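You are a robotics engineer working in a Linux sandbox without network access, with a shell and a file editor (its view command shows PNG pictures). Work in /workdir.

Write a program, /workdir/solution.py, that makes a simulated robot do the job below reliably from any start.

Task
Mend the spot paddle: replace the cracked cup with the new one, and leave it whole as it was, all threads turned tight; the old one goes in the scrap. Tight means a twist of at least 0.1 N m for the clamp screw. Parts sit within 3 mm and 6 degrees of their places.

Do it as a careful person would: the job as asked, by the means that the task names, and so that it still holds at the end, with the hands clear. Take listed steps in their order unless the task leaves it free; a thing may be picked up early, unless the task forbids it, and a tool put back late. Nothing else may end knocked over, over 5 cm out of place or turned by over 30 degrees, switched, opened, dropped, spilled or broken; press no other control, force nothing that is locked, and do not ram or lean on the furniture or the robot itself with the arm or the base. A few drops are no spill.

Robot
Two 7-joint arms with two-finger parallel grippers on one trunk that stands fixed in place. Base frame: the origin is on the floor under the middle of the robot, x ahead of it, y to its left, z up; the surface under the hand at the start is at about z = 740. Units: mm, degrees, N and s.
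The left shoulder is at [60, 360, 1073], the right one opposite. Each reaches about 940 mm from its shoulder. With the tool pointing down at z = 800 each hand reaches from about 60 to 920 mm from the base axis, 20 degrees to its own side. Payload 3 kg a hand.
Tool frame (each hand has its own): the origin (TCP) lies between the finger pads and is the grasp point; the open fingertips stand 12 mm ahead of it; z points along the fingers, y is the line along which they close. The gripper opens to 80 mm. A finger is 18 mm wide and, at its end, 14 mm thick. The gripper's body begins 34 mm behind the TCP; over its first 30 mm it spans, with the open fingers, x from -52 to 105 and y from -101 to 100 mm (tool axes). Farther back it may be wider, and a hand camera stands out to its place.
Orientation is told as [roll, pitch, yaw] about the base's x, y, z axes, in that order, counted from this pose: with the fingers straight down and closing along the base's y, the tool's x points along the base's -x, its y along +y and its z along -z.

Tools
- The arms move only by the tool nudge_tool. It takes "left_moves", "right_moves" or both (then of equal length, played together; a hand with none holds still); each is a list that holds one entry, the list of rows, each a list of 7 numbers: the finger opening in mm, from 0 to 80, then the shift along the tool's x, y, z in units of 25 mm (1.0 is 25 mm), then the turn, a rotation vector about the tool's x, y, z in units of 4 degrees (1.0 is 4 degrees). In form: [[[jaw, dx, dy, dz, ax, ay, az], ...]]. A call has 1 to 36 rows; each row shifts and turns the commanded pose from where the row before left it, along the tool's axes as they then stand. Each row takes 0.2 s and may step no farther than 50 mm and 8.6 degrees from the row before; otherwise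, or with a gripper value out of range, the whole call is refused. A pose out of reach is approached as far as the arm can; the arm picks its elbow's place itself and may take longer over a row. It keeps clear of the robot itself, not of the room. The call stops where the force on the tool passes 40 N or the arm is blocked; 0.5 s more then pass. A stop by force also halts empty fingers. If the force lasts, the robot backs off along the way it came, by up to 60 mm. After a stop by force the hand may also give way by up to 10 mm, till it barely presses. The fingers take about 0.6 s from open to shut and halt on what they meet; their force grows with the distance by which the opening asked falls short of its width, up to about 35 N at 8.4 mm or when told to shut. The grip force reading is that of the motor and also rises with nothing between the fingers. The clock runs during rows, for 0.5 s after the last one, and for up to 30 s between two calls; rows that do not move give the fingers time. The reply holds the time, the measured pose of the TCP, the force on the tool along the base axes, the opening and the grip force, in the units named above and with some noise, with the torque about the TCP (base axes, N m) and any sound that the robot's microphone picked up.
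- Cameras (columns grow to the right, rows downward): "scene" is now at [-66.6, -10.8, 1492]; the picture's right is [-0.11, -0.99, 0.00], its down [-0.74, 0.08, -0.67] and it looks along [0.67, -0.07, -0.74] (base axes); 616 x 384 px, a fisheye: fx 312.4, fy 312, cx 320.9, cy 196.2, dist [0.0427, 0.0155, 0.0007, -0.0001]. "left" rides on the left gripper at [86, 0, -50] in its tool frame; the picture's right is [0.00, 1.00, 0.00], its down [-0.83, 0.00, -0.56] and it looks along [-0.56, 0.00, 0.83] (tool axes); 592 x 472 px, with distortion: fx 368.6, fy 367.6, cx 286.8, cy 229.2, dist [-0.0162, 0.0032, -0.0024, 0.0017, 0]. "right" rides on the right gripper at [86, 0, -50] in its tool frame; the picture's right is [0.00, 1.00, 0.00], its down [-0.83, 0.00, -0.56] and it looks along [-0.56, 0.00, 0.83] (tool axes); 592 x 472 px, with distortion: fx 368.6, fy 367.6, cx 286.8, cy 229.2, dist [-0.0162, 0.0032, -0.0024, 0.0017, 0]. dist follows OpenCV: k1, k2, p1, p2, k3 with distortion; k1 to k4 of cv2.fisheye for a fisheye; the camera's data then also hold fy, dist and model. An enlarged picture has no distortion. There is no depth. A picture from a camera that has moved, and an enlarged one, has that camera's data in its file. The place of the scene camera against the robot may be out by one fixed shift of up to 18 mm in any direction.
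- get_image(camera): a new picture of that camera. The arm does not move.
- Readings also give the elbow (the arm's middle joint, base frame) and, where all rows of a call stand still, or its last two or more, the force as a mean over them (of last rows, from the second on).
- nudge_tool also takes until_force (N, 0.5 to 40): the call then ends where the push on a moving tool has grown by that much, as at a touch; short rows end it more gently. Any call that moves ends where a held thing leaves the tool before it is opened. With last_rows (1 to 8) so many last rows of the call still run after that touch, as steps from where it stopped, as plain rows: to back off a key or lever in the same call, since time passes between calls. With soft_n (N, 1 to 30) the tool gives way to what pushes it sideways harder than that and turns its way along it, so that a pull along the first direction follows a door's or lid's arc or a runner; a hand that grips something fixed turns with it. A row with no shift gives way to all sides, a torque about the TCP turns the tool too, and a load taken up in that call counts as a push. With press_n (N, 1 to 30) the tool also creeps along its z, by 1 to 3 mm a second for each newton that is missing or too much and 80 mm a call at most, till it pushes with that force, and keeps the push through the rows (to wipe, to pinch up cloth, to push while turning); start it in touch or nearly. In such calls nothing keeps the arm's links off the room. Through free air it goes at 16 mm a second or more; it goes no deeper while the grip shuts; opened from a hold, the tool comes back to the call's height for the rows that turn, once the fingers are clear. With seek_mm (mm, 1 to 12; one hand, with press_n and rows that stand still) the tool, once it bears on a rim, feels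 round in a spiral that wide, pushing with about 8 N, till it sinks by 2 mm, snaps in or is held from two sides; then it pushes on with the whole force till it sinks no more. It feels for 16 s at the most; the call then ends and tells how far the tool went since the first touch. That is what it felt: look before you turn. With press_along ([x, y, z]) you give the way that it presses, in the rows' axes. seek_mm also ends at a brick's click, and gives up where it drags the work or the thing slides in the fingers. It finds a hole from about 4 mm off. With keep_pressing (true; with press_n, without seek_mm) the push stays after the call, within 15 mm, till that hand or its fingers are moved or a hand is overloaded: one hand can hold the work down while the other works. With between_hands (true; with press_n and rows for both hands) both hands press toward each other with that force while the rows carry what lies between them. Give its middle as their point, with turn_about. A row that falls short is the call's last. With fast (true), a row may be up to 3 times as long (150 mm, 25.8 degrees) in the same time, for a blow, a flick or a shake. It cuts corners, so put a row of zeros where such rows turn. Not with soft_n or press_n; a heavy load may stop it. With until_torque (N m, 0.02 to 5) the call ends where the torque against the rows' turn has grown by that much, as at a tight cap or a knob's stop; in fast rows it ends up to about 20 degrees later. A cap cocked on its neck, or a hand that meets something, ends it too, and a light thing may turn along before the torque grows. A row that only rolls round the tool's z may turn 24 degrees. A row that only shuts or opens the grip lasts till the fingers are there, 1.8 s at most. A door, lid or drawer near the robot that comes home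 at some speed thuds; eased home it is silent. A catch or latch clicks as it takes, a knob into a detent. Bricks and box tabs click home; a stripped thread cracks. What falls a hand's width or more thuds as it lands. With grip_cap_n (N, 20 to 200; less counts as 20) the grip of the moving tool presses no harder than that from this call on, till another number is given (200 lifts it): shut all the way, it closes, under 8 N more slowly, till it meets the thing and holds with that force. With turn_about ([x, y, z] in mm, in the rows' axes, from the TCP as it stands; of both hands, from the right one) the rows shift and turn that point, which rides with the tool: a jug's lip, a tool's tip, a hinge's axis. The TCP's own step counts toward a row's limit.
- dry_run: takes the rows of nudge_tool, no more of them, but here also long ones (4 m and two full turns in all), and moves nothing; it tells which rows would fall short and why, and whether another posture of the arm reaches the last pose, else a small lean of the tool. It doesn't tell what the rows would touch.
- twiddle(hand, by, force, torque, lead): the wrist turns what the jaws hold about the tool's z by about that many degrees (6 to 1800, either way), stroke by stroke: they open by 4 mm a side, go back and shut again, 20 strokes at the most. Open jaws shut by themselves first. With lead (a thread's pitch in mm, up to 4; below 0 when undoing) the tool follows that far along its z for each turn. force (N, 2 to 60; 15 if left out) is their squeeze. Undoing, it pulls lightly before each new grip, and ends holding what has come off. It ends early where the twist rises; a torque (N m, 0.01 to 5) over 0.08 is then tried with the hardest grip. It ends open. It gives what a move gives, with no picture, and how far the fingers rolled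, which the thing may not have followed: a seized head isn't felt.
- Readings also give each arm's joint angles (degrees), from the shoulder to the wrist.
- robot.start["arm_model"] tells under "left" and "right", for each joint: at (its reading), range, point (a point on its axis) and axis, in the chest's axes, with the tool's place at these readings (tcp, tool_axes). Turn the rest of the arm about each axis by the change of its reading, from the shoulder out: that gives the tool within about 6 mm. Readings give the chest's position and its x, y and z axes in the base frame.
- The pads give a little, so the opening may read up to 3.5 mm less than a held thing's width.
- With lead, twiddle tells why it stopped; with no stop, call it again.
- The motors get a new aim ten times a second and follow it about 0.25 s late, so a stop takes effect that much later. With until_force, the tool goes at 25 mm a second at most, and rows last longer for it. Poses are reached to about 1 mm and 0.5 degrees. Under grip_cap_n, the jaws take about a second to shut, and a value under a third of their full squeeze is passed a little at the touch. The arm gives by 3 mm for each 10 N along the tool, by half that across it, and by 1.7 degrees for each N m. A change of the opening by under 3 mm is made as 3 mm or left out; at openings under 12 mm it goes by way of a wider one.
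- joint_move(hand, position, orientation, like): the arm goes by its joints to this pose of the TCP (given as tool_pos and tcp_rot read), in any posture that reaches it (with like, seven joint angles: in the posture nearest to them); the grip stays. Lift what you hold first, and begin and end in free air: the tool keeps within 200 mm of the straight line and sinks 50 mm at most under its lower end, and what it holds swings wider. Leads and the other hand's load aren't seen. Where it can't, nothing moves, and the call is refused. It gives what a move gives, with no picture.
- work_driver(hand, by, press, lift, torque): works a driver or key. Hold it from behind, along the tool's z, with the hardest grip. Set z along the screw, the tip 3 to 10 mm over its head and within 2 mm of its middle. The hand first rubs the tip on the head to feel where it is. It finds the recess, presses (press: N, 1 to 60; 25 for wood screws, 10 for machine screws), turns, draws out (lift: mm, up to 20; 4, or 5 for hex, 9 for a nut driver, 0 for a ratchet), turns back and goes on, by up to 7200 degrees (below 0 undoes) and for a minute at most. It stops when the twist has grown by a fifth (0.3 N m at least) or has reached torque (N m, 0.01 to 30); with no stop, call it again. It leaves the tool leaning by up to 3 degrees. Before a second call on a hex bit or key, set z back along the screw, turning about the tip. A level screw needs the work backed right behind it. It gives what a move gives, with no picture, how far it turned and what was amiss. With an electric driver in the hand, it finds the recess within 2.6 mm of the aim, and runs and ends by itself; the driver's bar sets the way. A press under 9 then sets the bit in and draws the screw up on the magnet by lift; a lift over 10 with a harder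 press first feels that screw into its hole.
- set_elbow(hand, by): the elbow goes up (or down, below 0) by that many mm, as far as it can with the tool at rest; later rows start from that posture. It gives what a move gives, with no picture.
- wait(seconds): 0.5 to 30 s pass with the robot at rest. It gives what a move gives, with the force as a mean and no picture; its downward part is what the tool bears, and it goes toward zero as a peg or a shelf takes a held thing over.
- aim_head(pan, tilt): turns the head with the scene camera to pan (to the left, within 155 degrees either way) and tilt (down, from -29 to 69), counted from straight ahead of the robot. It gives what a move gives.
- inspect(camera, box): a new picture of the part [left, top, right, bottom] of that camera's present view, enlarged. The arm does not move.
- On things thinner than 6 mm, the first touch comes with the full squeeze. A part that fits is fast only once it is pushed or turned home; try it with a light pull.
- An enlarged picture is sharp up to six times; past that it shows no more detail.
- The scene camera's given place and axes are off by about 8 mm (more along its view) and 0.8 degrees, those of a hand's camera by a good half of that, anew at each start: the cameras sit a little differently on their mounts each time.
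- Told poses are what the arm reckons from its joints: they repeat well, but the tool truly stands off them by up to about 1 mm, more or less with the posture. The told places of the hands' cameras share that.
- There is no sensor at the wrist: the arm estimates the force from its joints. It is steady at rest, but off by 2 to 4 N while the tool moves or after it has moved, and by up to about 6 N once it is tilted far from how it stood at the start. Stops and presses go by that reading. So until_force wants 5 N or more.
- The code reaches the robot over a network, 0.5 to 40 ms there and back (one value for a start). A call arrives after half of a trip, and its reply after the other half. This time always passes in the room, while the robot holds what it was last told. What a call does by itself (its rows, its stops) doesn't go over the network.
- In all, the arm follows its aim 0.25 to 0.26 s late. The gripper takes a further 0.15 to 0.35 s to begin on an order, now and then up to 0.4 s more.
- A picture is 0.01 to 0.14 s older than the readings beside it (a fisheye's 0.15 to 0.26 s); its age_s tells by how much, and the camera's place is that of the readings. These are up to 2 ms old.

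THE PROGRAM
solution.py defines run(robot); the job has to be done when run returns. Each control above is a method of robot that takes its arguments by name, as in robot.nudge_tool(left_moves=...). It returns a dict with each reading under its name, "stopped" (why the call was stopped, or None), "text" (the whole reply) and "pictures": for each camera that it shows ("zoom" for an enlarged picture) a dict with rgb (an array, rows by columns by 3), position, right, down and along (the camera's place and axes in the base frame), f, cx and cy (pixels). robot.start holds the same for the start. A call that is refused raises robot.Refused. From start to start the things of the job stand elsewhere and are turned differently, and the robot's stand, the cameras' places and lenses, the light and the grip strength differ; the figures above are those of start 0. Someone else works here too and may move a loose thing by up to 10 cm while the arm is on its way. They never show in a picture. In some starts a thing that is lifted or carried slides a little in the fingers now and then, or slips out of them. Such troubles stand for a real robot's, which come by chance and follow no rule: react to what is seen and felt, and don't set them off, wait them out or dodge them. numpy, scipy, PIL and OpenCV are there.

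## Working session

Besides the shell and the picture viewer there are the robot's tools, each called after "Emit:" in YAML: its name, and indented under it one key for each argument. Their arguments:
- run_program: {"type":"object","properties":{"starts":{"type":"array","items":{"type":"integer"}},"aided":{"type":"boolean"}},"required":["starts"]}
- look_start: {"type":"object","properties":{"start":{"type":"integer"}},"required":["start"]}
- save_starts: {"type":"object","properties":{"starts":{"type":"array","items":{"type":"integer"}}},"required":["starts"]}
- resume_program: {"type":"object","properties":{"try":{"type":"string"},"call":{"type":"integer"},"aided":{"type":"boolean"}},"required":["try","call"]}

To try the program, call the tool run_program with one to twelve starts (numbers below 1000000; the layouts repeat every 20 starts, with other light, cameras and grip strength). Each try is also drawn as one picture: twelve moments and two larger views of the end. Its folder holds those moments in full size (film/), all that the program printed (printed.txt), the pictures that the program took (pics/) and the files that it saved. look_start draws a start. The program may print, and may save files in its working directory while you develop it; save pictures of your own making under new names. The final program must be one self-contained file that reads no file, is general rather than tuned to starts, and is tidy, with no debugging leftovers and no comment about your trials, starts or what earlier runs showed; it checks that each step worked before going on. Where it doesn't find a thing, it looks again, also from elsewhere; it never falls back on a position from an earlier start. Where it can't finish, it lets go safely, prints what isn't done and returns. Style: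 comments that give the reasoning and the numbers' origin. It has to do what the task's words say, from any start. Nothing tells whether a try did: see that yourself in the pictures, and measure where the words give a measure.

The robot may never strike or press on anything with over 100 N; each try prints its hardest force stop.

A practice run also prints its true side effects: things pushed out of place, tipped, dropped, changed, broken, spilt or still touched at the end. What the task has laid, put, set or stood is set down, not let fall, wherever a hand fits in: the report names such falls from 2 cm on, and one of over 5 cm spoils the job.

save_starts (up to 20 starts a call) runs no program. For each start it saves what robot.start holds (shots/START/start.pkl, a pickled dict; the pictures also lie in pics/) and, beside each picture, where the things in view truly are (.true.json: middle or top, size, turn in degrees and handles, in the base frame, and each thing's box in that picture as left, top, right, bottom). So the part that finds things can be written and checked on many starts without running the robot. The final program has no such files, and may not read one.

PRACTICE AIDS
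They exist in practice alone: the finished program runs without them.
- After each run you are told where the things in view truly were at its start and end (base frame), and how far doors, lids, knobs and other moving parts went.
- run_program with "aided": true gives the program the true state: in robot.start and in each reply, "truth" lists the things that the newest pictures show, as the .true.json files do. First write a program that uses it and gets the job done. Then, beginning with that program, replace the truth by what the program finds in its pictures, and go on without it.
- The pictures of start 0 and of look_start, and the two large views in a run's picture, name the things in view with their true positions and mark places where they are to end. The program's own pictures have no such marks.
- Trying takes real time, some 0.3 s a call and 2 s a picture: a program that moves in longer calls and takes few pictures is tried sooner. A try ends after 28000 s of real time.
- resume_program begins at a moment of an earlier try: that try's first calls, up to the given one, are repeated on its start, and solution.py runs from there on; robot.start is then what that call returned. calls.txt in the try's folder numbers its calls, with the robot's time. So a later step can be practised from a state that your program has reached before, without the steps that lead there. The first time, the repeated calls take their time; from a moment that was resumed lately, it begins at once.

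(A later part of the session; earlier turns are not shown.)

Emit:
run_program:
  starts: [240,241,242,243,244,245,246,247,248,249,250,251]
  aided: true

```text
start 240: the program ran to its end; ended at 1167 s after 635 calls; force stops 0; side effects: none; picture: runs/044_start240/film.png
truly, at the start (base frame, mm): new cup middle [595.0, 250.0, 765.0], turned -90.0 degrees; rubber pad strip middle [455.0, 50.0, 794.0], turned -90.0 degrees; clamp bar middle [455.0, 50.0, 801.0], turned -90.0 degrees; screw cover middle [455.0, 50.0, 813.0], turned -90.0 degrees; cracked cup middle [414.0, 50.0, 783.0], turned -90.0 degrees; scrap top [575.0, -90.0, 752.0], turned -90.0 degrees; red scrap tray middle [575.0, -90.0, 760.0], turned -90.0 degrees; paddle carrier middle [427.0, 50.0, 780.0], turned -90.0 degrees; cross screwdriver middle [435.0, -208.0, 763.0], turned 0.0 degrees; spot paddle board middle [485.0, 50.0, 756.0], turned -90.0 degrees; spot paddle leaflet middle [786.0, 60.0, 873.0], turned -86.0 degrees
truly, at the end (base frame, mm): new cup middle [415.0, 50.0, 783.0], turned -89.0 degrees; rubber pad strip middle [455.0, 50.0, 794.0], turned -89.0 degrees; clamp bar middle [455.0, 50.0, 801.0], turned -89.0 degrees; clamp screw middle [455.0, 86.0, 796.0], turned 87.0 degrees; clamp screw middle [455.0, 14.0, 796.0], turned 127.0 degrees; screw cover middle [455.0, 50.0, 813.0], turned -90.0 degrees; cracked cup middle [575.0, -89.0, 769.0], turned -180.0 degrees; scrap top [575.0, -90.0, 752.0], turned -90.0 degrees; sponge middle [640.0, 820.0, 820.0]; disinfectant spray middle [630.0, 967.0, 917.0], turned 0.0 degrees
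truly, parts that move: disinfectant spray trigger turns from 0 (shut) to 22 (open) degrees: -0 at the start, -0 to -0 on the way, -0 at the end
[68s #31] Trying again: the screw cover slipped out of the fingers.
[385s #164] Trying again: the pad strip has to be taken another way.
[524s #258] Trying again: the clamp bar slipped out of the fingers.
[858s #400] Trying again: the screwdriver slipped out of the fingers.
[1161s #632] The paddle is mended.
cpu 71

start 241: the program ran to its end; ended at 1058 s after 526 calls; force stops 0; side effects: none; picture: runs/044_start241/film.png
truly, at the start (base frame, mm): new cup middle [629.0, -31.0, 765.0], turned 11.0 degrees; rubber pad strip middle [505.0, -50.0, 794.0], turned -90.0 degrees; clamp bar middle [505.0, -50.0, 801.0], turned -90.0 degrees; screw cover middle [505.0, -50.0, 813.0], turned -90.0 degrees; cracked cup middle [464.0, -50.0, 783.0], turned -90.0 degrees; scrap top [625.0, -190.0, 752.0], turned -90.0 degrees; cross screwdriver middle [485.0, -308.0, 763.0], turned 0.0 degrees; red scrap tray middle [625.0, -190.0, 760.0], turned -90.0 degrees; paddle carrier middle [477.0, -50.0, 780.0], turned -90.0 degrees; spot paddle board middle [535.0, -50.0, 756.0], turned -90.0 degrees; spot paddle leaflet middle [836.0, -3.0, 873.0], turned -94.0 degrees
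truly, at the end (base frame, mm): new cup middle [464.0, -50.0, 783.0], turned -91.0 degrees; rubber pad strip middle [504.0, -50.0, 794.0], turned -91.0 degrees; clamp bar middle [504.0, -50.0, 801.0], turned -91.0 degrees; clamp screw middle [505.0, -14.0, 796.0], turned 121.0 degrees; clamp screw middle [504.0, -86.0, 796.0], turned 163.0 degrees; screw cover middle [504.0, -50.0, 813.0], turned -90.0 degrees; cracked cup middle [624.0, -190.0, 769.0], turned 90.0 degrees; scrap top [625.0, -190.0, 752.0], turned -90.0 degrees; sponge middle [690.0, 720.0, 820.0]; disinfectant spray middle [680.0, 867.0, 917.0], turned 0.0 degrees; cross screwdriver middle [486.0, -306.0, 763.0], turned -1.0 degrees
truly, parts that move: disinfectant spray trigger turns from 0 (shut) to 22 (open) degrees: -0 at the start, -0 to -0 on the way, -0 at the end
[370s #155] Trying again: the pad strip slipped out of the fingers.
[507s #233] Trying again: the pad strip has to be taken another way.
[511s #234] Trying again: the pad strip slipped out of the fingers.
[1051s #523] The paddle is mended.
cpu 58

start 242: the program ran to its end; ended at 1321 s after 715 calls; force stops 0; side effects: none; picture: runs/044_start242/film.png
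truly, at the start (base frame, mm): new cup middle [695.0, 250.0, 765.0], turned -90.0 degrees; rubber pad strip middle [555.0, 50.0, 794.0], turned -90.0 degrees; clamp bar middle [555.0, 50.0, 801.0], turned -90.0 degrees; screw cover middle [555.0, 50.0, 813.0], turned -90.0 degrees; cracked cup middle [514.0, 50.0, 783.0], turned -90.0 degrees; scrap top [675.0, -90.0, 752.0], turned -90.0 degrees; cross screwdriver middle [535.0, -208.0, 763.0], turned 0.0 degrees; paddle carrier middle [527.0, 50.0, 780.0], turned -90.0 degrees; spot paddle board middle [585.0, 50.0, 756.0], turned -90.0 degrees; red scrap tray middle [675.0, -90.0, 760.0], turned -90.0 degrees; spot paddle leaflet middle [881.0, 18.0, 873.0], turned -87.0 degrees
truly, at the end (base frame, mm): new cup middle [514.0, 50.0, 783.0], turned -90.0 degrees; rubber pad strip middle [555.0, 51.0, 794.0], turned -89.0 degrees; clamp bar middle [555.0, 51.0, 801.0], turned -89.0 degrees; clamp screw middle [555.0, 14.0, 796.0], turned 87.0 degrees; screw cover middle [555.0, 50.0, 813.0], turned -90.0 degrees; cracked cup middle [674.0, -90.0, 769.0], turned 90.0 degrees; scrap top [675.0, -90.0, 752.0], turned -90.0 degrees; sponge middle [740.0, 820.0, 820.0]
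truly, parts that move: disinfectant spray trigger turns from 0 (shut) to 22 (open) degrees: -0 at the start, -0 to -0 on the way, -0 at the end
[410s #177] Trying again: the cracked cup slipped out of the fingers.
[509s #228] Trying again: the new cup slipped out of the fingers.
[648s #316] Trying again: the clamp bar slipped out of the fingers.
[1145s #569] Trying again: the screw cover slipped out of the fingers.
[1266s #679] Trying again: the screw cover did not go into its place.
[1314s #712] The paddle is mended.
cpu 99

start 243: the program ran to its end; ended at 1144 s after 579 calls; force stops 0; side effects: none; picture: runs/044_start243/film.png
truly, at the start (base frame, mm): new cup middle [523.0, 139.0, 765.0], turned -83.0 degrees; clamp bar middle [405.0, 0.0, 801.0], turned -90.0 degrees; screw cover middle [405.0, 0.0, 813.0], turned -90.0 degrees; cracked cup middle [364.0, 0.0, 783.0], turned -90.0 degrees; scrap top [525.0, -140.0, 752.0], turned -90.0 degrees; red scrap tray middle [525.0, -140.0, 760.0], turned -90.0 degrees; spot paddle leaflet middle [745.0, -25.0, 873.0], turned -85.0 degrees; cross screwdriver middle [385.0, -258.0, 763.0], turned 0.0 degrees; spot paddle board middle [435.0, 0.0, 756.0], turned -90.0 degrees; yellow sorting bin middle [900.0, 395.0, 767.0], turned -90.0 degrees; paddle carrier middle [377.0, 0.0, 780.0], turned -90.0 degrees
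truly, at the end (base frame, mm): new cup middle [365.0, -1.0, 783.0], turned -88.0 degrees; rubber pad strip middle [406.0, 0.0, 794.0], turned -88.0 degrees; clamp bar middle [406.0, 0.0, 801.0], turned -88.0 degrees; clamp screw middle [406.0, 36.0, 796.0], turned 106.0 degrees; clamp screw middle [406.0, -36.0, 796.0], turned 142.0 degrees; screw cover middle [406.0, 0.0, 813.0], turned -89.0 degrees; cracked cup middle [525.0, -138.0, 769.0], turned 180.0 degrees; scrap top [525.0, -140.0, 752.0], turned -90.0 degrees; sponge middle [590.0, 770.0, 820.0]; disinfectant spray middle [580.0, 917.0, 917.0], turned 0.0 degrees
[340s #135] Trying again: the clamp bar slipped out of the fingers.
[453s #205] Trying again: the cracked cup slipped out of the fingers.
[544s #256] Trying again: the new cup slipped out of the fingers.
[1137s #576] The paddle is mended.
cpu 74

start 244: the program ran to its end; ended at 1135 s after 594 calls; force stops 0; side effects: none; picture: runs/044_start244/film.png
truly, at the start (base frame, mm): new cup middle [669.0, 193.0, 765.0], turned -109.0 degrees; rubber pad strip middle [505.0, -100.0, 794.0], turned -90.0 degrees; clamp bar middle [505.0, -100.0, 801.0], turned -90.0 degrees; screw cover middle [505.0, -100.0, 813.0], turned -90.0 degrees; cracked cup middle [464.0, -100.0, 783.0], turned -90.0 degrees; scrap top [625.0, -240.0, 752.0], turned -90.0 degrees; cross screwdriver middle [485.0, -358.0, 763.0], turned 0.0 degrees; red scrap tray middle [625.0, -240.0, 760.0], turned -90.0 degrees; paddle carrier middle [477.0, -100.0, 780.0], turned -90.0 degrees; spot paddle board middle [535.0, -100.0, 756.0], turned -90.0 degrees; spot paddle leaflet middle [861.0, -134.0, 873.0], turned -95.0 degrees
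truly, at the end (base frame, mm): new cup middle [465.0, -102.0, 783.0], turned -90.0 degrees; rubber pad strip middle [505.0, -102.0, 794.0], turned -90.0 degrees; clamp bar middle [506.0, -102.0, 801.0], turned -90.0 degrees; clamp screw middle [506.0, -66.0, 796.0], turned 92.0 degrees; clamp screw middle [505.0, -138.0, 796.0], turned 152.0 degrees; screw cover middle [506.0, -102.0, 813.0], turned -90.0 degrees; cracked cup middle [626.0, -240.0, 769.0], turned -90.0 degrees; scrap top [625.0, -240.0, 752.0], turned -90.0 degrees; sponge middle [690.0, 670.0, 820.0]; disinfectant spray middle [680.0, 817.0, 917.0], turned 0.0 degrees; cross screwdriver middle [483.0, -355.0, 763.0], turned -1.0 degrees
truly, parts that move: disinfectant spray trigger turns from 0 (shut) to 22 (open) degrees: -0 at the start, -0 to -0 on the way, -0 at the end
[335s #134] Trying again: the clamp bar slipped out of the fingers.
[426s #187] Trying again: the cracked cup slipped out of the fingers.
[522s #244] Trying again: the new cup has to be taken another way.
[896s #427] Trying again: the screwdriver slipped out of the fingers.
[1128s #591] The paddle is mended.
cpu 73

start 245: the program ran to its end; ended at 1267 s after 661 calls; force stops 1, the hardest at 40 N; side effects: none; picture: runs/044_start245/film.png
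truly, at the start (base frame, mm): new cup middle [485.0, 229.0, 765.0], turned -173.0 degrees; clamp bar middle [405.0, -50.0, 801.0], turned -90.0 degrees; screw cover middle [405.0, -50.0, 813.0], turned -90.0 degrees; cracked cup middle [364.0, -50.0, 783.0], turned -90.0 degrees; scrap top [525.0, -190.0, 752.0], turned -90.0 degrees; spot paddle leaflet middle [726.0, 7.0, 873.0], turned -92.0 degrees; red scrap tray middle [525.0, -190.0, 760.0], turned -90.0 degrees; cross screwdriver middle [385.0, -308.0, 763.0], turned 0.0 degrees; spot paddle board middle [435.0, -50.0, 756.0], turned -90.0 degrees; paddle carrier middle [377.0, -50.0, 780.0], turned -90.0 degrees; yellow sorting bin middle [900.0, 345.0, 767.0], turned -90.0 degrees
truly, at the end (base frame, mm): new cup middle [364.0, -52.0, 783.0], turned -89.0 degrees; rubber pad strip middle [404.0, -51.0, 794.0], turned -89.0 degrees; clamp bar middle [404.0, -51.0, 801.0], turned -89.0 degrees; clamp screw middle [405.0, -16.0, 796.0], turned 114.0 degrees; clamp screw middle [404.0, -88.0, 796.0], turned 165.0 degrees; screw cover middle [404.0, -52.0, 813.0], turned -89.0 degrees; cracked cup middle [526.0, -189.0, 769.0], turned 91.0 degrees; scrap top [525.0, -190.0, 752.0], turned -90.0 degrees; sponge middle [590.0, 720.0, 820.0]; disinfectant spray middle [580.0, 867.0, 917.0], turned 0.0 degrees; cross screwdriver middle [389.0, -307.0, 763.0], turned -1.0 degrees
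[367s #156] Trying again: the pad strip slipped out of the fingers.
[453s #205] Trying again: the cracked cup slipped out of the fingers.
[592s #281] Trying again: the pad strip slipped out of the fingers.
[635s #307] Trying again: the pad strip has to be taken another way.
[1004s #477] Trying again: the screwdriver slipped out of the fingers.
[1260s #658] The paddle is mended.
cpu 77

start 246: the program ran to its end; ended at 1147 s after 585 calls; force stops 0; side effects: none; picture: runs/044_start246/film.png
truly, at the start (base frame, mm): new cup middle [597.0, 69.0, 765.0], turned -128.0 degrees; rubber pad strip middle [455.0, -50.0, 794.0], turned -90.0 degrees; clamp bar middle [455.0, -50.0, 801.0], turned -90.0 degrees; screw cover middle [455.0, -50.0, 813.0], turned -90.0 degrees; cracked cup middle [414.0, -50.0, 783.0], turned -90.0 degrees; scrap top [575.0, -190.0, 752.0], turned -90.0 degrees; cross screwdriver middle [435.0, -308.0, 763.0], turned 0.0 degrees; red scrap tray middle [575.0, -190.0, 760.0], turned -90.0 degrees; paddle carrier middle [427.0, -50.0, 780.0], turned -90.0 degrees; spot paddle board middle [485.0, -50.0, 756.0], turned -90.0 degrees; spot paddle leaflet middle [797.0, -92.0, 873.0], turned -86.0 degrees
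truly, at the end (base frame, mm): new cup middle [415.0, -51.0, 783.0], turned -89.0 degrees; rubber pad strip middle [455.0, -51.0, 794.0], turned -88.0 degrees; clamp bar middle [455.0, -51.0, 801.0], turned -88.0 degrees; clamp screw middle [455.0, -15.0, 796.0], turned 80.0 degrees; clamp screw middle [455.0, -87.0, 796.0], turned 130.0 degrees; screw cover middle [455.0, -51.0, 813.0], turned -90.0 degrees; cracked cup middle [575.0, -190.0, 769.0], turned 180.0 degrees; scrap top [575.0, -190.0, 752.0], turned -90.0 degrees; sponge middle [640.0, 720.0, 820.0]; cross screwdriver middle [435.0, -306.0, 756.0], turned -1.0 degrees
truly, parts that move: disinfectant spray trigger turns from 0 (shut) to 22 (open) degrees: -0 at the start, -0 to -0 on the way, -0 at the end
[339s #134] Trying again: the clamp bar slipped out of the fingers.
[502s #232] Trying again: the pad strip slipped out of the fingers.
[879s #400] Trying again: the screwdriver slipped out of the fingers.
[1140s #582] The paddle is mended.
cpu 68

start 247: the program ran to its end; ended at 1197 s after 611 calls; force stops 0; side effects: none; picture: runs/044_start247/film.png
truly, at the start (base frame, mm): new cup middle [591.0, 112.0, 765.0], turned 88.0 degrees; rubber pad strip middle [455.0, 0.0, 794.0], turned -90.0 degrees; clamp bar middle [455.0, 0.0, 801.0], turned -90.0 degrees; screw cover middle [455.0, 0.0, 813.0], turned -90.0 degrees; cracked cup middle [414.0, 0.0, 783.0], turned -90.0 degrees; scrap top [575.0, -140.0, 752.0], turned -90.0 degrees; red scrap tray middle [575.0, -140.0, 760.0], turned -90.0 degrees; spot paddle board middle [485.0, 0.0, 756.0], turned -90.0 degrees; paddle carrier middle [427.0, 0.0, 780.0], turned -90.0 degrees; cross screwdriver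 middle [435.0, -258.0, 763.0], turned 0.0 degrees; spot paddle leaflet middle [824.0, -36.0, 873.0], turned -87.0 degrees
truly, at the end (base frame, mm): new cup middle [415.0, -2.0, 783.0], turned -89.0 degrees; rubber pad strip middle [455.0, -1.0, 794.0], turned -89.0 degrees; clamp bar middle [455.0, -1.0, 801.0], turned -89.0 degrees; clamp screw middle [456.0, 35.0, 796.0], turned 116.0 degrees; clamp screw middle [455.0, -37.0, 796.0], turned 170.0 degrees; screw cover middle [455.0, -1.0, 813.0], turned -90.0 degrees; cracked cup middle [575.0, -140.0, 769.0], turned 0.0 degrees; scrap top [575.0, -140.0, 752.0], turned -90.0 degrees; sponge middle [640.0, 770.0, 820.0]; disinfectant spray middle [630.0, 917.0, 917.0], turned 0.0 degrees
truly, parts that move: disinfectant spray trigger turns from 0 (shut) to 22 (open) degrees: -0 at the start, -0 to -0 on the way, -0 at the end
[404s #177] Trying again: the cracked cup slipped out of the fingers.
[518s #231] Trying again: the new cup slipped out of the fingers.
[632s #305] Trying again: the clamp bar slipped out of the fingers.
[1121s #559] Trying again: the screw cover slipped out of the fingers.
[1190s #608] The paddle is mended.
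cpu 81

start 248: the program ran to its end; ended at 1211 s after 625 calls; force stops 0; side effects: none; picture: runs/044_start248/film.png
truly, at the start (base frame, mm): new cup middle [647.0, 48.0, 765.0], turned -126.0 degrees; rubber pad strip middle [505.0, -100.0, 794.0], turned -90.0 degrees; clamp bar middle [505.0, -100.0, 801.0], turned -90.0 degrees; screw cover middle [505.0, -100.0, 813.0], turned -90.0 degrees; cracked cup middle [464.0, -100.0, 783.0], turned -90.0 degrees; scrap top [625.0, -240.0, 752.0], turned -90.0 degrees; paddle carrier middle [477.0, -100.0, 780.0], turned -90.0 degrees; spot paddle board middle [535.0, -100.0, 756.0], turned -90.0 degrees; cross screwdriver middle [485.0, -358.0, 763.0], turned 0.0 degrees; red scrap tray middle [625.0, -240.0, 760.0], turned -90.0 degrees; spot paddle leaflet middle [836.0, -73.0, 873.0], turned -90.0 degrees
truly, at the end (base frame, mm): new cup middle [464.0, -101.0, 783.0], turned -90.0 degrees; rubber pad strip middle [504.0, -101.0, 794.0], turned -90.0 degrees; clamp bar middle [505.0, -101.0, 801.0], turned -90.0 degrees; clamp screw middle [505.0, -65.0, 796.0], turned 104.0 degrees; clamp screw middle [504.0, -137.0, 796.0], turned 128.0 degrees; screw cover middle [505.0, -101.0, 813.0], turned -90.0 degrees; cracked cup middle [625.0, -240.0, 769.0], turned 85.0 degrees; scrap top [625.0, -240.0, 752.0], turned -90.0 degrees; sponge middle [690.0, 670.0, 820.0]; disinfectant spray middle [680.0, 817.0, 917.0], turned 0.0 degrees; cross screwdriver middle [488.0, -355.0, 763.0], turned -1.0 degrees
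truly, parts that move: disinfectant spray trigger turns from 0 (shut) to 22 (open) degrees: -0 at the start, -0 to -0 on the way, -0 at the end
[70s #31] Trying again: the screw cover slipped out of the fingers.
[467s #209] Trying again: the new cup slipped out of the fingers.
[546s #259] Trying again: the pad strip slipped out of the fingers.
[623s #312] Trying again: the clamp bar slipped out of the fingers.
[965s #456] Trying again: the screwdriver slipped out of the fingers.
[1203s #622] The paddle is mended.
cpu 83

start 249: the program ran to its end; ended at 1176 s after 602 calls; force stops 0; side effects: none; picture: runs/044_start249/film.png
truly, at the start (base frame, mm): new cup middle [595.0, 200.0, 765.0], turned -90.0 degrees; rubber pad strip middle [455.0, 0.0, 794.0], turned -90.0 degrees; clamp bar middle [455.0, 0.0, 801.0], turned -90.0 degrees; screw cover middle [455.0, 0.0, 813.0], turned -90.0 degrees; cracked cup middle [414.0, 0.0, 783.0], turned -90.0 degrees; scrap top [575.0, -140.0, 752.0], turned -90.0 degrees; cross screwdriver middle [435.0, -258.0, 763.0], turned 0.0 degrees; red scrap tray middle [575.0, -140.0, 760.0], turned -90.0 degrees; paddle carrier middle [427.0, 0.0, 780.0], turned -90.0 degrees; spot paddle board middle [485.0, 0.0, 756.0], turned -90.0 degrees; spot paddle leaflet middle [779.0, -4.0, 873.0], turned -92.0 degrees
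truly, at the end (base frame, mm): new cup middle [414.0, -1.0, 783.0], turned -90.0 degrees; rubber pad strip middle [455.0, 0.0, 794.0], turned -90.0 degrees; clamp bar middle [454.0, 0.0, 801.0], turned -90.0 degrees; clamp screw middle [455.0, 35.0, 796.0], turned 150.0 degrees; clamp screw middle [455.0, -37.0, 796.0], turned 152.0 degrees; screw cover middle [455.0, -1.0, 813.0], turned -90.0 degrees; cracked cup middle [585.0, -139.0, 769.0], turned 4.0 degrees; scrap top [575.0, -140.0, 752.0], turned -90.0 degrees; sponge middle [640.0, 770.0, 820.0]; disinfectant spray middle [630.0, 917.0, 917.0], turned 0.0 degrees
truly, parts that move: disinfectant spray trigger turns from 0 (shut) to 22 (open) degrees: -0 at the start, -0 to -0 on the way, -0 at the end
[446s #200] Trying again: the new cup slipped out of the fingers.
[879s #405] Trying again: the screwdriver slipped out of the fingers.
[909s #423] Trying again: the fingers met something beside the screwdriver.
[933s #436] Trying again: the screwdriver slipped out of the fingers.
[1169s #599] The paddle is mended.
cpu 73

start 250: the program ran to its end; ended at 1304 s after 724 calls; force stops 1, the hardest at 40 N; side effects: none; picture: runs/044_start250/film.png
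truly, at the start (base frame, mm): new cup middle [563.0, 223.0, 765.0], turned 171.0 degrees; clamp bar middle [405.0, -50.0, 801.0], turned -90.0 degrees; screw cover middle [405.0, -50.0, 813.0], turned -90.0 degrees; cracked cup middle [364.0, -50.0, 783.0], turned -90.0 degrees; scrap top [525.0, -190.0, 752.0], turned -90.0 degrees; red scrap tray middle [525.0, -190.0, 760.0], turned -90.0 degrees; spot paddle leaflet middle [756.0, -105.0, 873.0], turned -82.0 degrees; cross screwdriver middle [385.0, -308.0, 763.0], turned 0.0 degrees; spot paddle board middle [435.0, -50.0, 756.0], turned -90.0 degrees; paddle carrier middle [377.0, -50.0, 780.0], turned -90.0 degrees
truly, at the end (base frame, mm): new cup middle [363.0, -53.0, 783.0], turned -89.0 degrees; rubber pad strip middle [403.0, -51.0, 794.0], turned -89.0 degrees; clamp bar middle [403.0, -51.0, 801.0], turned -89.0 degrees; clamp screw middle [404.0, -16.0, 796.0], turned 102.0 degrees; clamp screw middle [403.0, -88.0, 796.0], turned 138.0 degrees; screw cover middle [403.0, -52.0, 813.0], turned -89.0 degrees; cracked cup middle [525.0, -190.0, 769.0], turned 0.0 degrees; scrap top [525.0, -190.0, 752.0], turned -90.0 degrees; sponge middle [590.0, 720.0, 820.0]; disinfectant spray middle [580.0, 867.0, 917.0], turned 0.0 degrees; cross screwdriver middle [385.0, -306.0, 763.0], turned -1.0 degrees
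truly, parts that move: disinfectant spray trigger turns from 0 (shut) to 22 (open) degrees: -0 at the start, -0 to -0 on the way, -0 at the end
[336s #134] Trying again: the clamp bar slipped out of the fingers.
[419s #177] Trying again: the pad strip slipped out of the fingers.
[565s #256] Trying again: the pad strip slipped out of the fingers.
[623s #298] Trying again: the pad strip has to be taken another way.
[1131s #576] Trying again: the screw cover slipped out of the fingers.
[1250s #688] Trying again: the screw cover did not go into its place.
[1297s #721] The paddle is mended.
cpu 92

start 251: the program ran to its end; ended at 1145 s after 585 calls; force stops 1, the hardest at 48 N; side effects: none; picture: runs/044_start251/film.png
truly, at the start (base frame, mm): new cup middle [545.0, 150.0, 765.0], turned -90.0 degrees; clamp bar middle [405.0, -50.0, 801.0], turned -90.0 degrees; screw cover middle [405.0, -50.0, 813.0], turned -90.0 degrees; cracked cup middle [364.0, -50.0, 783.0], turned -90.0 degrees; scrap top [525.0, -190.0, 752.0], turned -90.0 degrees; red scrap tray middle [525.0, -190.0, 760.0], turned -90.0 degrees; cross screwdriver middle [385.0, -308.0, 763.0], turned 0.0 degrees; spot paddle board middle [435.0, -50.0, 756.0], turned -90.0 degrees; paddle carrier middle [377.0, -50.0, 780.0], turned -90.0 degrees; spot paddle leaflet middle [733.0, -25.0, 873.0], turned -93.0 degrees
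truly, at the end (base frame, mm): new cup middle [365.0, -52.0, 783.0], turned -89.0 degrees; rubber pad strip middle [405.0, -51.0, 794.0], turned -89.0 degrees; clamp bar middle [405.0, -51.0, 801.0], turned -89.0 degrees; clamp screw middle [405.0, -14.0, 796.0], turned 150.0 degrees; clamp screw middle [405.0, -86.0, 796.0], turned 139.0 degrees; screw cover middle [405.0, -50.0, 813.0], turned -89.0 degrees; cracked cup middle [525.0, -190.0, 769.0], turned -180.0 degrees; scrap top [525.0, -190.0, 752.0], turned -90.0 degrees; sponge middle [590.0, 720.0, 820.0]; disinfectant spray middle [580.0, 867.0, 917.0], turned 0.0 degrees; cross screwdriver middle [388.0, -306.0, 763.0], turned -1.0 degrees
truly, parts that move: disinfectant spray trigger turns from 0 (shut) to 22 (open) degrees: -0 at the start, -0 to -0 on the way, -0 at the end
[336s #134] Trying again: the clamp bar slipped out of the fingers.
[415s #182] Trying again: the pad strip slipped out of the fingers.
[1064s #528] Trying again: the screw cover slipped out of the fingers.
[1138s #582] The paddle is mended.
cpu 66
```

```bash
cd /workdir; for s in $(seq 240 251); do echo -n "$s "; grep -E "^(STRAIN|> drive|> gauge|!!|PROUD)" runs/044_start$s/log.txt | awk '/^PROUD/{printf "P%s ", $2; g=$4; next} /^STRAIN/{if(!f){printf "%s", $4 $5; f=1}; n++; r=r " " $3; k[n]=$3; last=$4 $5; next} /gauge/{printf "G"; next} /drive/{if(n) printf "..%d(%s %s %s)%s ", n,k[n-2],k[n-1],k[n],last; n=0; f=0; printf "| "} END{printf "..%d(%s %s %s)%s grip %s\n", n,k[n-2],k[n-1],k[n],last,g}' | cut -c1-250; done; for s in 245 250 251; do echo == $s; grep -B4 -A1 -E "^  .*(F passed|passed 40|F .*40 N)" runs/044_start$s/log.txt | cut -c1-200 | head -12; done
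```

```text
240 P0.1 P-0.0 | | G[114.0,166.0]..11(0.39 0.45 0.46)[87.0,166.0] | G[87.0,166.0]..18(0.52 0.64 0.67)[87.0,127.0] grip 38.7
241 P-0.4 P-0.1 | G[130.0,-178.0]..7(0.21 0.37 0.27)[121.0,-178.0] | G[121.0,-178.0]..11(0.29 0.41 0.3)[121.0,163.0] grip 35.8
242 P0.7 P-0.6 | G[141.0,113.0]..7(0.18 0.3 0.3)[125.0,113.0] | G[125.0,113.0]..13(0.45 0.45 0.48)[125.0,87.0] grip 41.7
243 P0.3 P-0.5 | G[131.0,160.0]..9(0.36 0.38 0.47)[106.0,160.0] | G[106.0,162.0]..6(0.09 0.42 0.35)[106.0,142.0] grip 41.8
244 P0.3 P0.8 | | G[119.0,161.0]..9(0.34 0.25 0.24)[92.0,161.0] | G[92.0,155.0]..4(0.21 0.23 0.32)[92.0,152.0] grip 32.7
245 P0.8 P-0.1 | | G[127.0,-175.0]..8(0.26 0.26 0.29)[114.0,-175.0] | G[114.0,-175.0]..14(0.32 0.4 0.4)[114.0,165.0] grip 39.8
246 P0.0 P0.4 | | G[132.0,156.0]..14(0.52 0.54 0.68)[80.0,156.0] | G[80.0,158.0]..7(0.42 0.49 0.44)[80.0,130.0] grip 37.6
247 P0.7 P0.6 | G[141.0,-174.0]..8(0.32 0.42 0.22)[116.0,-174.0] | G[116.0,-175.0]..11(0.12 0.34 0.33)[116.0,170.0] grip 32.6
248 P0.1 P-0.1 | | G[132.0,147.0]..8(0.33 0.25 0.42)[104.0,147.0] | G[104.0,148.0]..6(0.27 0.3 0.45)[104.0,128.0] grip 38.8
249 P-0.8 P0.7 | | | | G[167.0,172.0]..8(0.43 0.43 0.33)[149.0,172.0] | G[149.0,167.0]..5(0.39 0.29 0.19)[149.0,152.0] grip 28.9
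250 P0.4 P0.0 | G[131.0,152.0]..9(0.37 0.4 0.43)[102.0,152.0] | G[102.0,154.0]..6(0.16 0.31 0.31)[102.0,137.0] grip 30.7
251 P1.0 P0.0 P-0.1 | G[165.0,160.0]..5(0.26 0.28 0.22)[150.0,160.0] | G[150.0,160.0]..6(0.38 0.37 0.24)[150.0,139.0] grip 38.0
== 245
> pick right left screw [  0.    0.   12.9   0.  180.    0. ]
  375 722.6 r [364.6, -184.8, 802.1] [0.0, 0.0, -0.4] F[1.6, -0.2, 0.9] T-0.06 [135.0, 143.0] gap 18.4 j7 -22.5  
  376 725.1 r [364.7, -184.2, 788.6] [0.1, 0.0, -0.5] F[0.2, -0.7, 2.6] T-0.14 [135.0, 143.0] gap 18.4 j7 -24.5  
  377 725.9 r [364.6, -184.1, 788.6] [0.1, 0.0, -0.4] F[0.2, -0.7, 2.6] T-0.14 [135.0, 143.0] gap 18.4 j7 -24.5  
  378 729.2 r [364.5, -184.3, 785.1] [0.0, 0.0, -0.4] F[0.8, -0.5, 1.3] T-0.12 [135.0, 143.0] gap 18.4 j7 -24.9 row 14 (right hand): F passed its limit at 40 N (the readings are from 
  379 729.9 r [364.8, -184.9, 786.4] [0.1, 0.1, -0.4] F[0.9, 0.0, 0.7] T-0.07 [135.0, 143.0] gap 18.4 j7 -25.0  
== 250
> pick right right screw [  0.    0.   12.9   0.  180.    0. ]
  420 842.3 r [365.2, -229.2, 801.3] [-0.1, -0.2, 0.2] F[-0.3, 0.3, -0.4] T0.36 [131.0, 116.0] gap 17.9 j7 -30.3  
  421 844.8 r [365.4, -229.2, 787.2] [-0.1, -0.2, 0.2] F[-0.9, 1.2, 0.9] T-0.03 [131.0, 116.0] gap 17.9 j7 -32.8  
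  422 845.5 r [365.2, -229.0, 787.2] [-0.1, -0.2, 0.2] F[-1.0, 1.2, 0.9] T-0.03 [131.0, 116.0] gap 17.9 j7 -32.8  
  423 848.0 r [365.0, -228.8, 786.2] [0.1, -0.1, 0.2] F[-1.0, 1.6, -0.6] T-0.07 [131.0, 116.0] gap 17.9 j7 -33.1 row 10 (right hand): F passed its limit at 40 N (the readings are from 
  424 848.6 r [364.9, -229.8, 785.8] [-0.1, -0.2, 0.2] F[-0.9, 0.6, -0.3] T-0.06 [131.0, 116.0] gap 17.9 j7 -33.2  
== 251
> pick right right screw [  0.    0.   12.9   0.  180.    0. ]
  381 790.3 r [364.7, -229.8, 802.0] [0.3, -0.2, -0.5] F[0.5, -0.1, 0.0] T0.02 [172.0, 134.0] gap 18.1 j7 -8.7  
  382 792.8 r [364.6, -229.9, 787.3] [0.3, -0.2, -0.4] F[-1.2, -0.7, -0.3] T0.19 [172.0, 134.0] gap 18.1 j7 -19.0  
  383 793.5 r [364.6, -229.8, 787.4] [0.3, -0.2, -0.4] F[-1.2, -0.7, -0.3] T0.2 [172.0, 134.0] gap 18.1 j7 -18.9  
  384 797.1 r [363.6, -229.8, 784.7] [0.3, -0.1, -0.4] F[-1.9, -0.7, 3.3] T0.03 [172.0, 134.0] gap 18.1 j7 -20.5 row 16 (right hand): F passed its limit at 48 N (the readings are from 
  385 797.8 r [364.7, -230.0, 785.0] [0.3, -0.1, -0.4] F[-1.3, -0.7, 1.2] T0.02 [172.0, 134.0] gap 18.1 j7 -20.3  
```

```bash
cd /workdir && for s in 240 242 244 245 246 249; do echo == $s; grep -E "^(STRAIN|> drive)" runs/044_start$s/log.txt | awk '/drive/{side=($4=="left")?1:2; printf "\n%s %s:", $3,$4; next} {a=(side==1)?$4:$5; gsub(/[][,]|\.0/,"",a); printf "%s%s@%s", ($2==12?"  ":"/"), $3, a} END{print ""}' | grep "@"; done
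```

```text
== 240
right left:  0.03@114  -0.02@114  -0.08@114  0.05@114  -0.01@117  0.17@113  0.23@101  0.47@90/0.39@89/0.45@87/0.46@87
right right:  -0.04@166  0.02@166  0.09@166  0.2@166  0.16@166  0.03@166  -0.01@166  0.11@166  0.11@167  0.36@156/0.32@155/0.14@154/0.29@153  0.25@141  0.48@129/0.52@129/0.64@127/0.67@127
== 242
right left:  -0.02@141  0.07@144  0.1@140  0.26@129/0.18@127/0.3@126/0.3@125
right right:  0.07@113  0.0@113  0.06@113  0.03@113  -0.11@113  0.31@105/0.21@104/0.3@103/0.24@102  0.44@90/0.45@89/0.45@88/0.48@87
== 244
right left:  0.07@119  -0.01@119  0.11@122  -0.06@118  0.19@107  0.28@95/0.34@94/0.25@93/0.24@92
right right:  0.29@155/0.21@154/0.23@153/0.32@152
== 245
left left:  0.01@127  0.05@127  -0.03@129  0.16@128  0.4@116/0.26@116/0.26@114/0.29@114
left right:  -0.04@-175  0.09@-175  0.04@-175  -0.08@-175  -0.02@-175  0.16@-172  0.33@-178/0.23@-179/0.2@-179/0.14@180  0.41@168/0.32@167/0.4@166/0.4@165
== 246
left left:  -0.01@132  0.13@132  -0.19@135  -0.01@133  0.05@121  0.38@109/0.24@108/0.12@107/0.38@106  0.25@95  0.61@83/0.52@82/0.54@81/0.68@80
left right:  0.0@158  0.13@157  0.19@145  0.38@133/0.42@132/0.49@131/0.44@130
== 249
right left:  0.28@167/0.27@166/-0.04@165/0.23@164  0.38@152/0.43@151/0.43@150/0.33@149
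right right:  -0.06@167  0.35@155/0.39@154/0.29@153/0.19@152
```

```bash
cd /workdir && for s in 242 250; do echo == $s; grep -v "^  " runs/044_start$s/log.txt | awk '/screw cover slipped/{f=1} f' | grep -v "^FIT.*carrier" | cut -c1-160 | sed -n '1,12p;18,30p'; done
```

```text
== 242
!! Trying again: the screw cover slipped out of the fingers.
> find left screw cover
SEEK v93 screw cover (array([528.4, 109. , 784.1, -41.6,  -1.2,  -3.6]), [0.86, 0.99], 'ERR [-0.6  1.   1.6] yaw 0.1 tilt 42/43') 4.4
FIT v94 screw cover True 0.85 0.97 at [528.9 108.8 783.7 -41.7  -3.3  -2.5] moved [-15.8  36.9 -43.3 -42.   -3.   -2.9] ERR [-0.3  0.8  1.2] yaw 0.4 tilt 42/43
> confirm left screw cover carrier [ 0.  0. 59.  0.  0.  0.]
FIT v96 screw cover True 0.82 0.76 at [528.8 110.3 783.8 -41.6  -3.3  -2.6] moved [-0.1  1.   1.   0.1  0.  -0.1] ERR [-0.4  2.2  1.2] yaw 0.3 tilt 42/43
> pick left screw cover [  0.    0.   18.  127.3 127.3   0. ]
> put left carrier [ 0.  0. 59.  0.  0.  0.]
HELD v97 screw cover 0.82 [ 0.2  0.2 -1.6 -0.  -1.5  0.2] ERR [-0.4  0.8 -0. ] yaw 0.5 tilt 1/8
HELD v99 screw cover 0.84 [ 0.7 -0.1 -0.3  0.   0.3 -0.3] ERR [-0.3 -0.  -0. ] yaw -0.3 tilt 0/5
HELD v101 screw cover 0.88 [ 0.3  0.  -0.  -0.   0.   0. ] ERR [ 0.4 -0.4  0.1] yaw 0.3 tilt 0/4
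HELD v103 screw cover 0.87 [0.1 0.  0.2 0.  0.4 0.1] ERR [-0.1 -0.3 -0.2] yaw 0.3 tilt 1/4
HELD v115 screw cover 0.91 [ 0.1  0.   0.1  0.  -0.1 -0. ] ERR [-0.2 -0.2 -0.6] yaw 0.3 tilt 0/4
HELD v117 screw cover 0.9 [-0.1 -0.  -0.1  0.   0.2  0. ] ERR [ 0.2 -0.7 -0.2] yaw 0.3 tilt 0/4
HELD v119 screw cover 0.91 [-0.1  0.  -0.   0.   0.1 -0. ] ERR [-0.3 -0.7 -0.2] yaw 0.3 tilt 0/3
!! Trying again: the screw cover did not go into its place.
> put left board [-122.  190.    8.    0.    0.    0.]
HELD v121 screw cover 0.87 [ 0.2  0.  -0.2  0.   0.2  0. ] ERR [ 0.4 -0.2 -0.5] yaw 0.3 tilt 0/4
> confirm left screw cover carrier [ 0.  0. 59.  0.  0.  0.]
FIT v123 screw cover True 0.91 0.76 at [463.2 240.2 755.8  -0.    0.    0.5] moved [ 0.3  0.3 -0.  -0.   0.   0.4] ERR [ 0.2  0.3 -0.2] yaw 0.5 tilt 0/0
> pick left screw cover [  0.    0.   14.  127.3 127.3   0. ]
> put left carrier [ 0.  0. 59.  0.  0.  0.]
HELD v124 screw cover 0.99 [ 0.1  0.   0.1 -0.  -0.1  0.1] ERR [ 0.7 -0.4 -0.4] yaw 0.4 tilt 0/0
FIT v126 screw cover True 0.92 0.84 at [554.7  50.6 807.   -0.1   0.    0.4] moved [-0.3 -0.1  0.1 -0.   0.   0.2] ERR [-0.3  0.6 -1. ] yaw 0.4 tilt 0/0
!! The paddle is mended.
== 250
!! Trying again: the screw cover slipped out of the fingers.
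> find left screw cover
SEEK v101 screw cover (array([343. ,  73.6, 748.7,   0. ,  10.4,   0.4]), [0.87, 1.0], 'ERR [0.1 0.6 0.6] yaw 0.4 tilt 10/0') 4.5
FIT v102 screw cover True 0.78 1.00 at [343.2  73.5 748.8  -0.1   9.4   0.3] moved [-18.8  39.9 -75.9  -0.    9.4  -0.7] ERR [0.2 0.5 0.7] yaw 0.3 tilt 9/0
> confirm left screw cover carrier [ 0.  0. 59.  0.  0.  0.]
FIT v104 screw cover True 0.84 0.80 at [343.7  73.6 748.9  -0.1   9.3   0.2] moved [ 0.4  0.1  0.2 -0.  -0.  -0.1] ERR [0.7 0.6 0.8] yaw 0.2 tilt 9/0
> pick left screw cover [  0.    0.   18.  127.3 127.3   0. ]
> put left carrier [ 0.  0. 59.  0.  0.  0.]
HELD v105 screw cover 0.84 [ 0.3 -0.  -1.4 -0.  -0.3 -0.1] ERR [ 0.   0.6 -0.6] yaw -0.5 tilt 1/9
HELD v107 screw cover 0.84 [-0.  -0.  -0.1  0.  -0.1 -0.1] ERR [-0.   0.6 -0.3] yaw -0.5 tilt 0/6
HELD v109 screw cover 0.84 [ 0.2 -0.  -0.1  0.  -0.1  0. ] ERR [ 0.7  0.1 -1.1] yaw -0.5 tilt 0/6
HELD v111 screw cover 0.86 [ 0.  0. -0.  0.  0.  0.] ERR [-0.  -0.4 -1.3] yaw -0.5 tilt 0/5
HELD v123 screw cover 0.85 [ 0.   0.   0.1  0.   0.2 -0. ] ERR [ 0.1  0.3 -1. ] yaw -0.5 tilt 0/5
HELD v125 screw cover 0.82 [ 0.   0.  -0.   0.  -0.1  0. ] ERR [ 0.3  0.3 -0.4] yaw -0.5 tilt 0/5
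HELD v127 screw cover 0.85 [-0.  -0.   0.1  0.   0.1  0. ] ERR [-0.2 -0.1 -1.2] yaw -0.5 tilt 0/5
!! Trying again: the screw cover did not go into its place.
> put left board [-122.  190.    8.    0.    0.    0.]
HELD v129 screw cover 0.8 [ 0.2 -0.1 -0.9  0.  -1.4  0.3] ERR [ 0.  -0.2 -0.7] yaw 0.2 tilt 1/5
> confirm left screw cover carrier [ 0.  0. 59.  0.  0.  0.]
FIT v131 screw cover True 0.94 0.72 at [314.1 139.8 756.1  -0.1   0.   -0.9] moved [ 0.8 -0.5  0.2 -0.1  0.  -1. ] ERR [ 1.1 -0.2  0.1] yaw 0.1 tilt 0/0
> pick left screw cover [  0.    0.   14.  127.3 127.3   0. ]
> put left carrier [ 0.  0. 59.  0.  0.  0.]
HELD v132 screw cover 0.93 [ 0.2 -0.1 -0.  -0.  -0.3 -0. ] ERR [0.9 0.1 0.1] yaw 0.5 tilt 0/0
FIT v134 screw cover True 0.92 0.96 at [404.  -51.1 807.2  -0.    0.    1.3] moved [-0.2  0.1  0.1 -0.  -0.  -0.2] ERR [ 1.  -0.1 -0.8] yaw 0.3 tilt 0/0
!! The paddle is mended.
```

View /workdir/runs/044_start246/film.png

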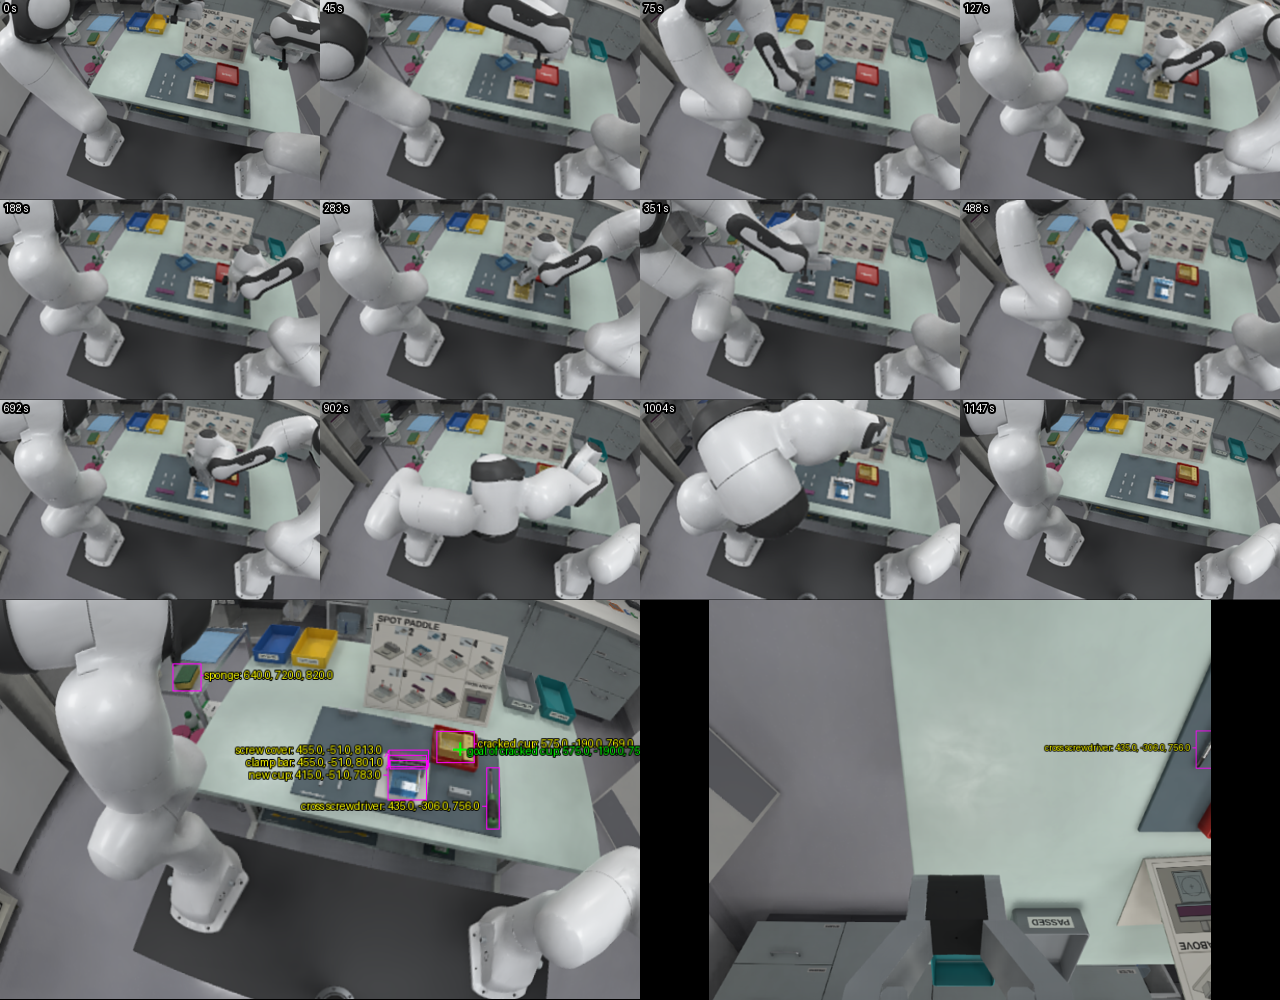

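```bash
cd /workdir && grep -v "^  " runs/044_start249/log.txt | awk '/screwdriver slipped/{f=1} f' | grep -v "^FIT.*carrier" | grep -v STRAIN | cut -c1-170 | head -34
```

```text
!! Trying again: the screwdriver slipped out of the fingers.
> bring right screwdriver board [-120.  -258.5   17.     0.     2.3   -0.1]
> find right screwdriver
SEEK v72 screwdriver (array([ 561.7, -225.8,  791.8,  -13.4,   -2.1,  134.7]), [0.55, 0.76], 'ERR [1.  1.3 6. ] yaw 89.6 tilt 11/151') 3.6
FIT v73 screwdriver True 0.58 0.75 at [ 561.  -226.   792.2  -16.    -0.8  134.7] moved [ 48.8  61.7 -98.8   5.4 -14.9 -30.6] ERR [0.7 0.6 3.7] yaw 89.9 tilt 13/151
FIT v74 screwdriver True 0.61 0.87 at [ 560.1 -223.9  792.3  -13.4    5.6  134.4] moved [ 2.1 -0.9  0.5 -0.   0.   0.1] ERR [-0.3  2.7  3.7] yaw 89.0 tilt 11/151
> pick right screwdriver [  2.   0.   0.   0. 180.   0.]
!! Trying again: the fingers met something beside the screwdriver.
FIT v75 screwdriver True 0.70 0.84 at [ 561.8 -227.   792.5  -13.5    5.6  134.3] moved [-3.4  1.  -0.4  0.   0.1 -0.1] ERR [ 1.4 -0.4  3.9] yaw 88.8 tilt 11/151
> pick right screwdriver [  2.   0.   0. 180.  -0.   0.]
> put right board [-120.  -258.5   17.     0.     2.3   -0.1]
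> lay_down right
STAGED drop at row 8 of 37
!! Trying again: the screwdriver slipped out of the fingers.
> find right screwdriver
SEEK v76 screwdriver (array([ 518.6, -351. ,  757.3,   -5.4,    1.1,  163.8]), [0.81, 0.79], 'ERR [ 0.9 -0.1  4.8] yaw -89.1 tilt 4/173') 3.5
FIT v77 screwdriver True 0.65 0.86 at [ 519.2 -351.1  756.8   -4.9    0.8  163.9] moved [ 53.9 112.1 -91.    5.1  -7.6 -40.5] ERR [ 1.5 -0.2  4.7] yaw -89.1 tilt 3/173
FIT v78 screwdriver True 0.78 0.85 at [ 518.1 -350.7  756.8   -4.9    0.7  163.6] moved [ 1.2 -0.1  0.   0.  -0.  -0.3] ERR [0.4 0.6 4.7] yaw -89.3 tilt 3/173
> pick right screwdriver [  2.   0.   0.   0. 180.   0.]
> put right board [-120.  -258.5   17.     0.     2.3   -0.1]
> lay_down right
HELD v79 screwdriver 0.73 [ 0.2 -0.1  0.7 -0.   0.5 -0.1] ERR [-1.4  1.2  6.7] yaw -89.7 tilt 10/166 tip [-169.7   -0.3   -2. ] grasp [ 2.3  0.1 -0.4]
FIT v80 screwdriver True 0.71 0.77 at [ 365.2 -257.7  764.7   -0.     2.3    0.2] moved [-0.2 -0.2 -0.1 -0.  -0.   0.2] ERR [-6.3  1.5  6. ] yaw -89.8 tilt 2/173
FIT v81 screwdriver True 0.73 0.77 at [ 365.1 -257.8  764.7   -0.     2.2    0.2] moved [-0. -0. -0.  0. -0. -0.] ERR [-6.4  1.5  6. ] yaw -89.8 tilt 2/173
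> pick right screwdriver [  2.   0.   0.   0. 180.   0.]
> stand_up right
> drive right left screw 1
> gauge right 177.48389126773893
HELD v82 screwdriver 0.74 [-4.9  0.2 -1.8  0.   1.4 -0. ] ERR [-4.1  1.4  3.4] yaw -79.6 tilt 89/87 tip [  0.8  -0.1 171.5] grasp [ 4.9 -0.2 -0.5]
HELD v84 screwdriver 0.83 [ 0.1  0.  -0.   0.   0.3  0. ] ERR [-4.8  1.7  1.1] yaw -84.2 tilt 90/86 tip [ -0.2   0.1 173.7] grasp [ 4.8 -0.2  1.8]
> drive right right screw 1
> gauge right 177.48625187582206
HELD v86 screwdriver 0.81 [0.1 0.1 0.2 0.  0.3 0. ] ERR [-4.9  0.9  0.8] yaw -81.7 tilt 90/86 tip [ -1.1   0.  173.5] grasp [ 4.7 -0.3  1.6]
HELD v88 screwdriver 0.84 [ 0.  -0.  -0.   0.1 -0.1 -0. ] ERR [-4.1  1.4  0.7] yaw -88.8 tilt 90/86 tip [ -0.9   0.3 173.4] grasp [ 4.7 -0.3  1.5]
```

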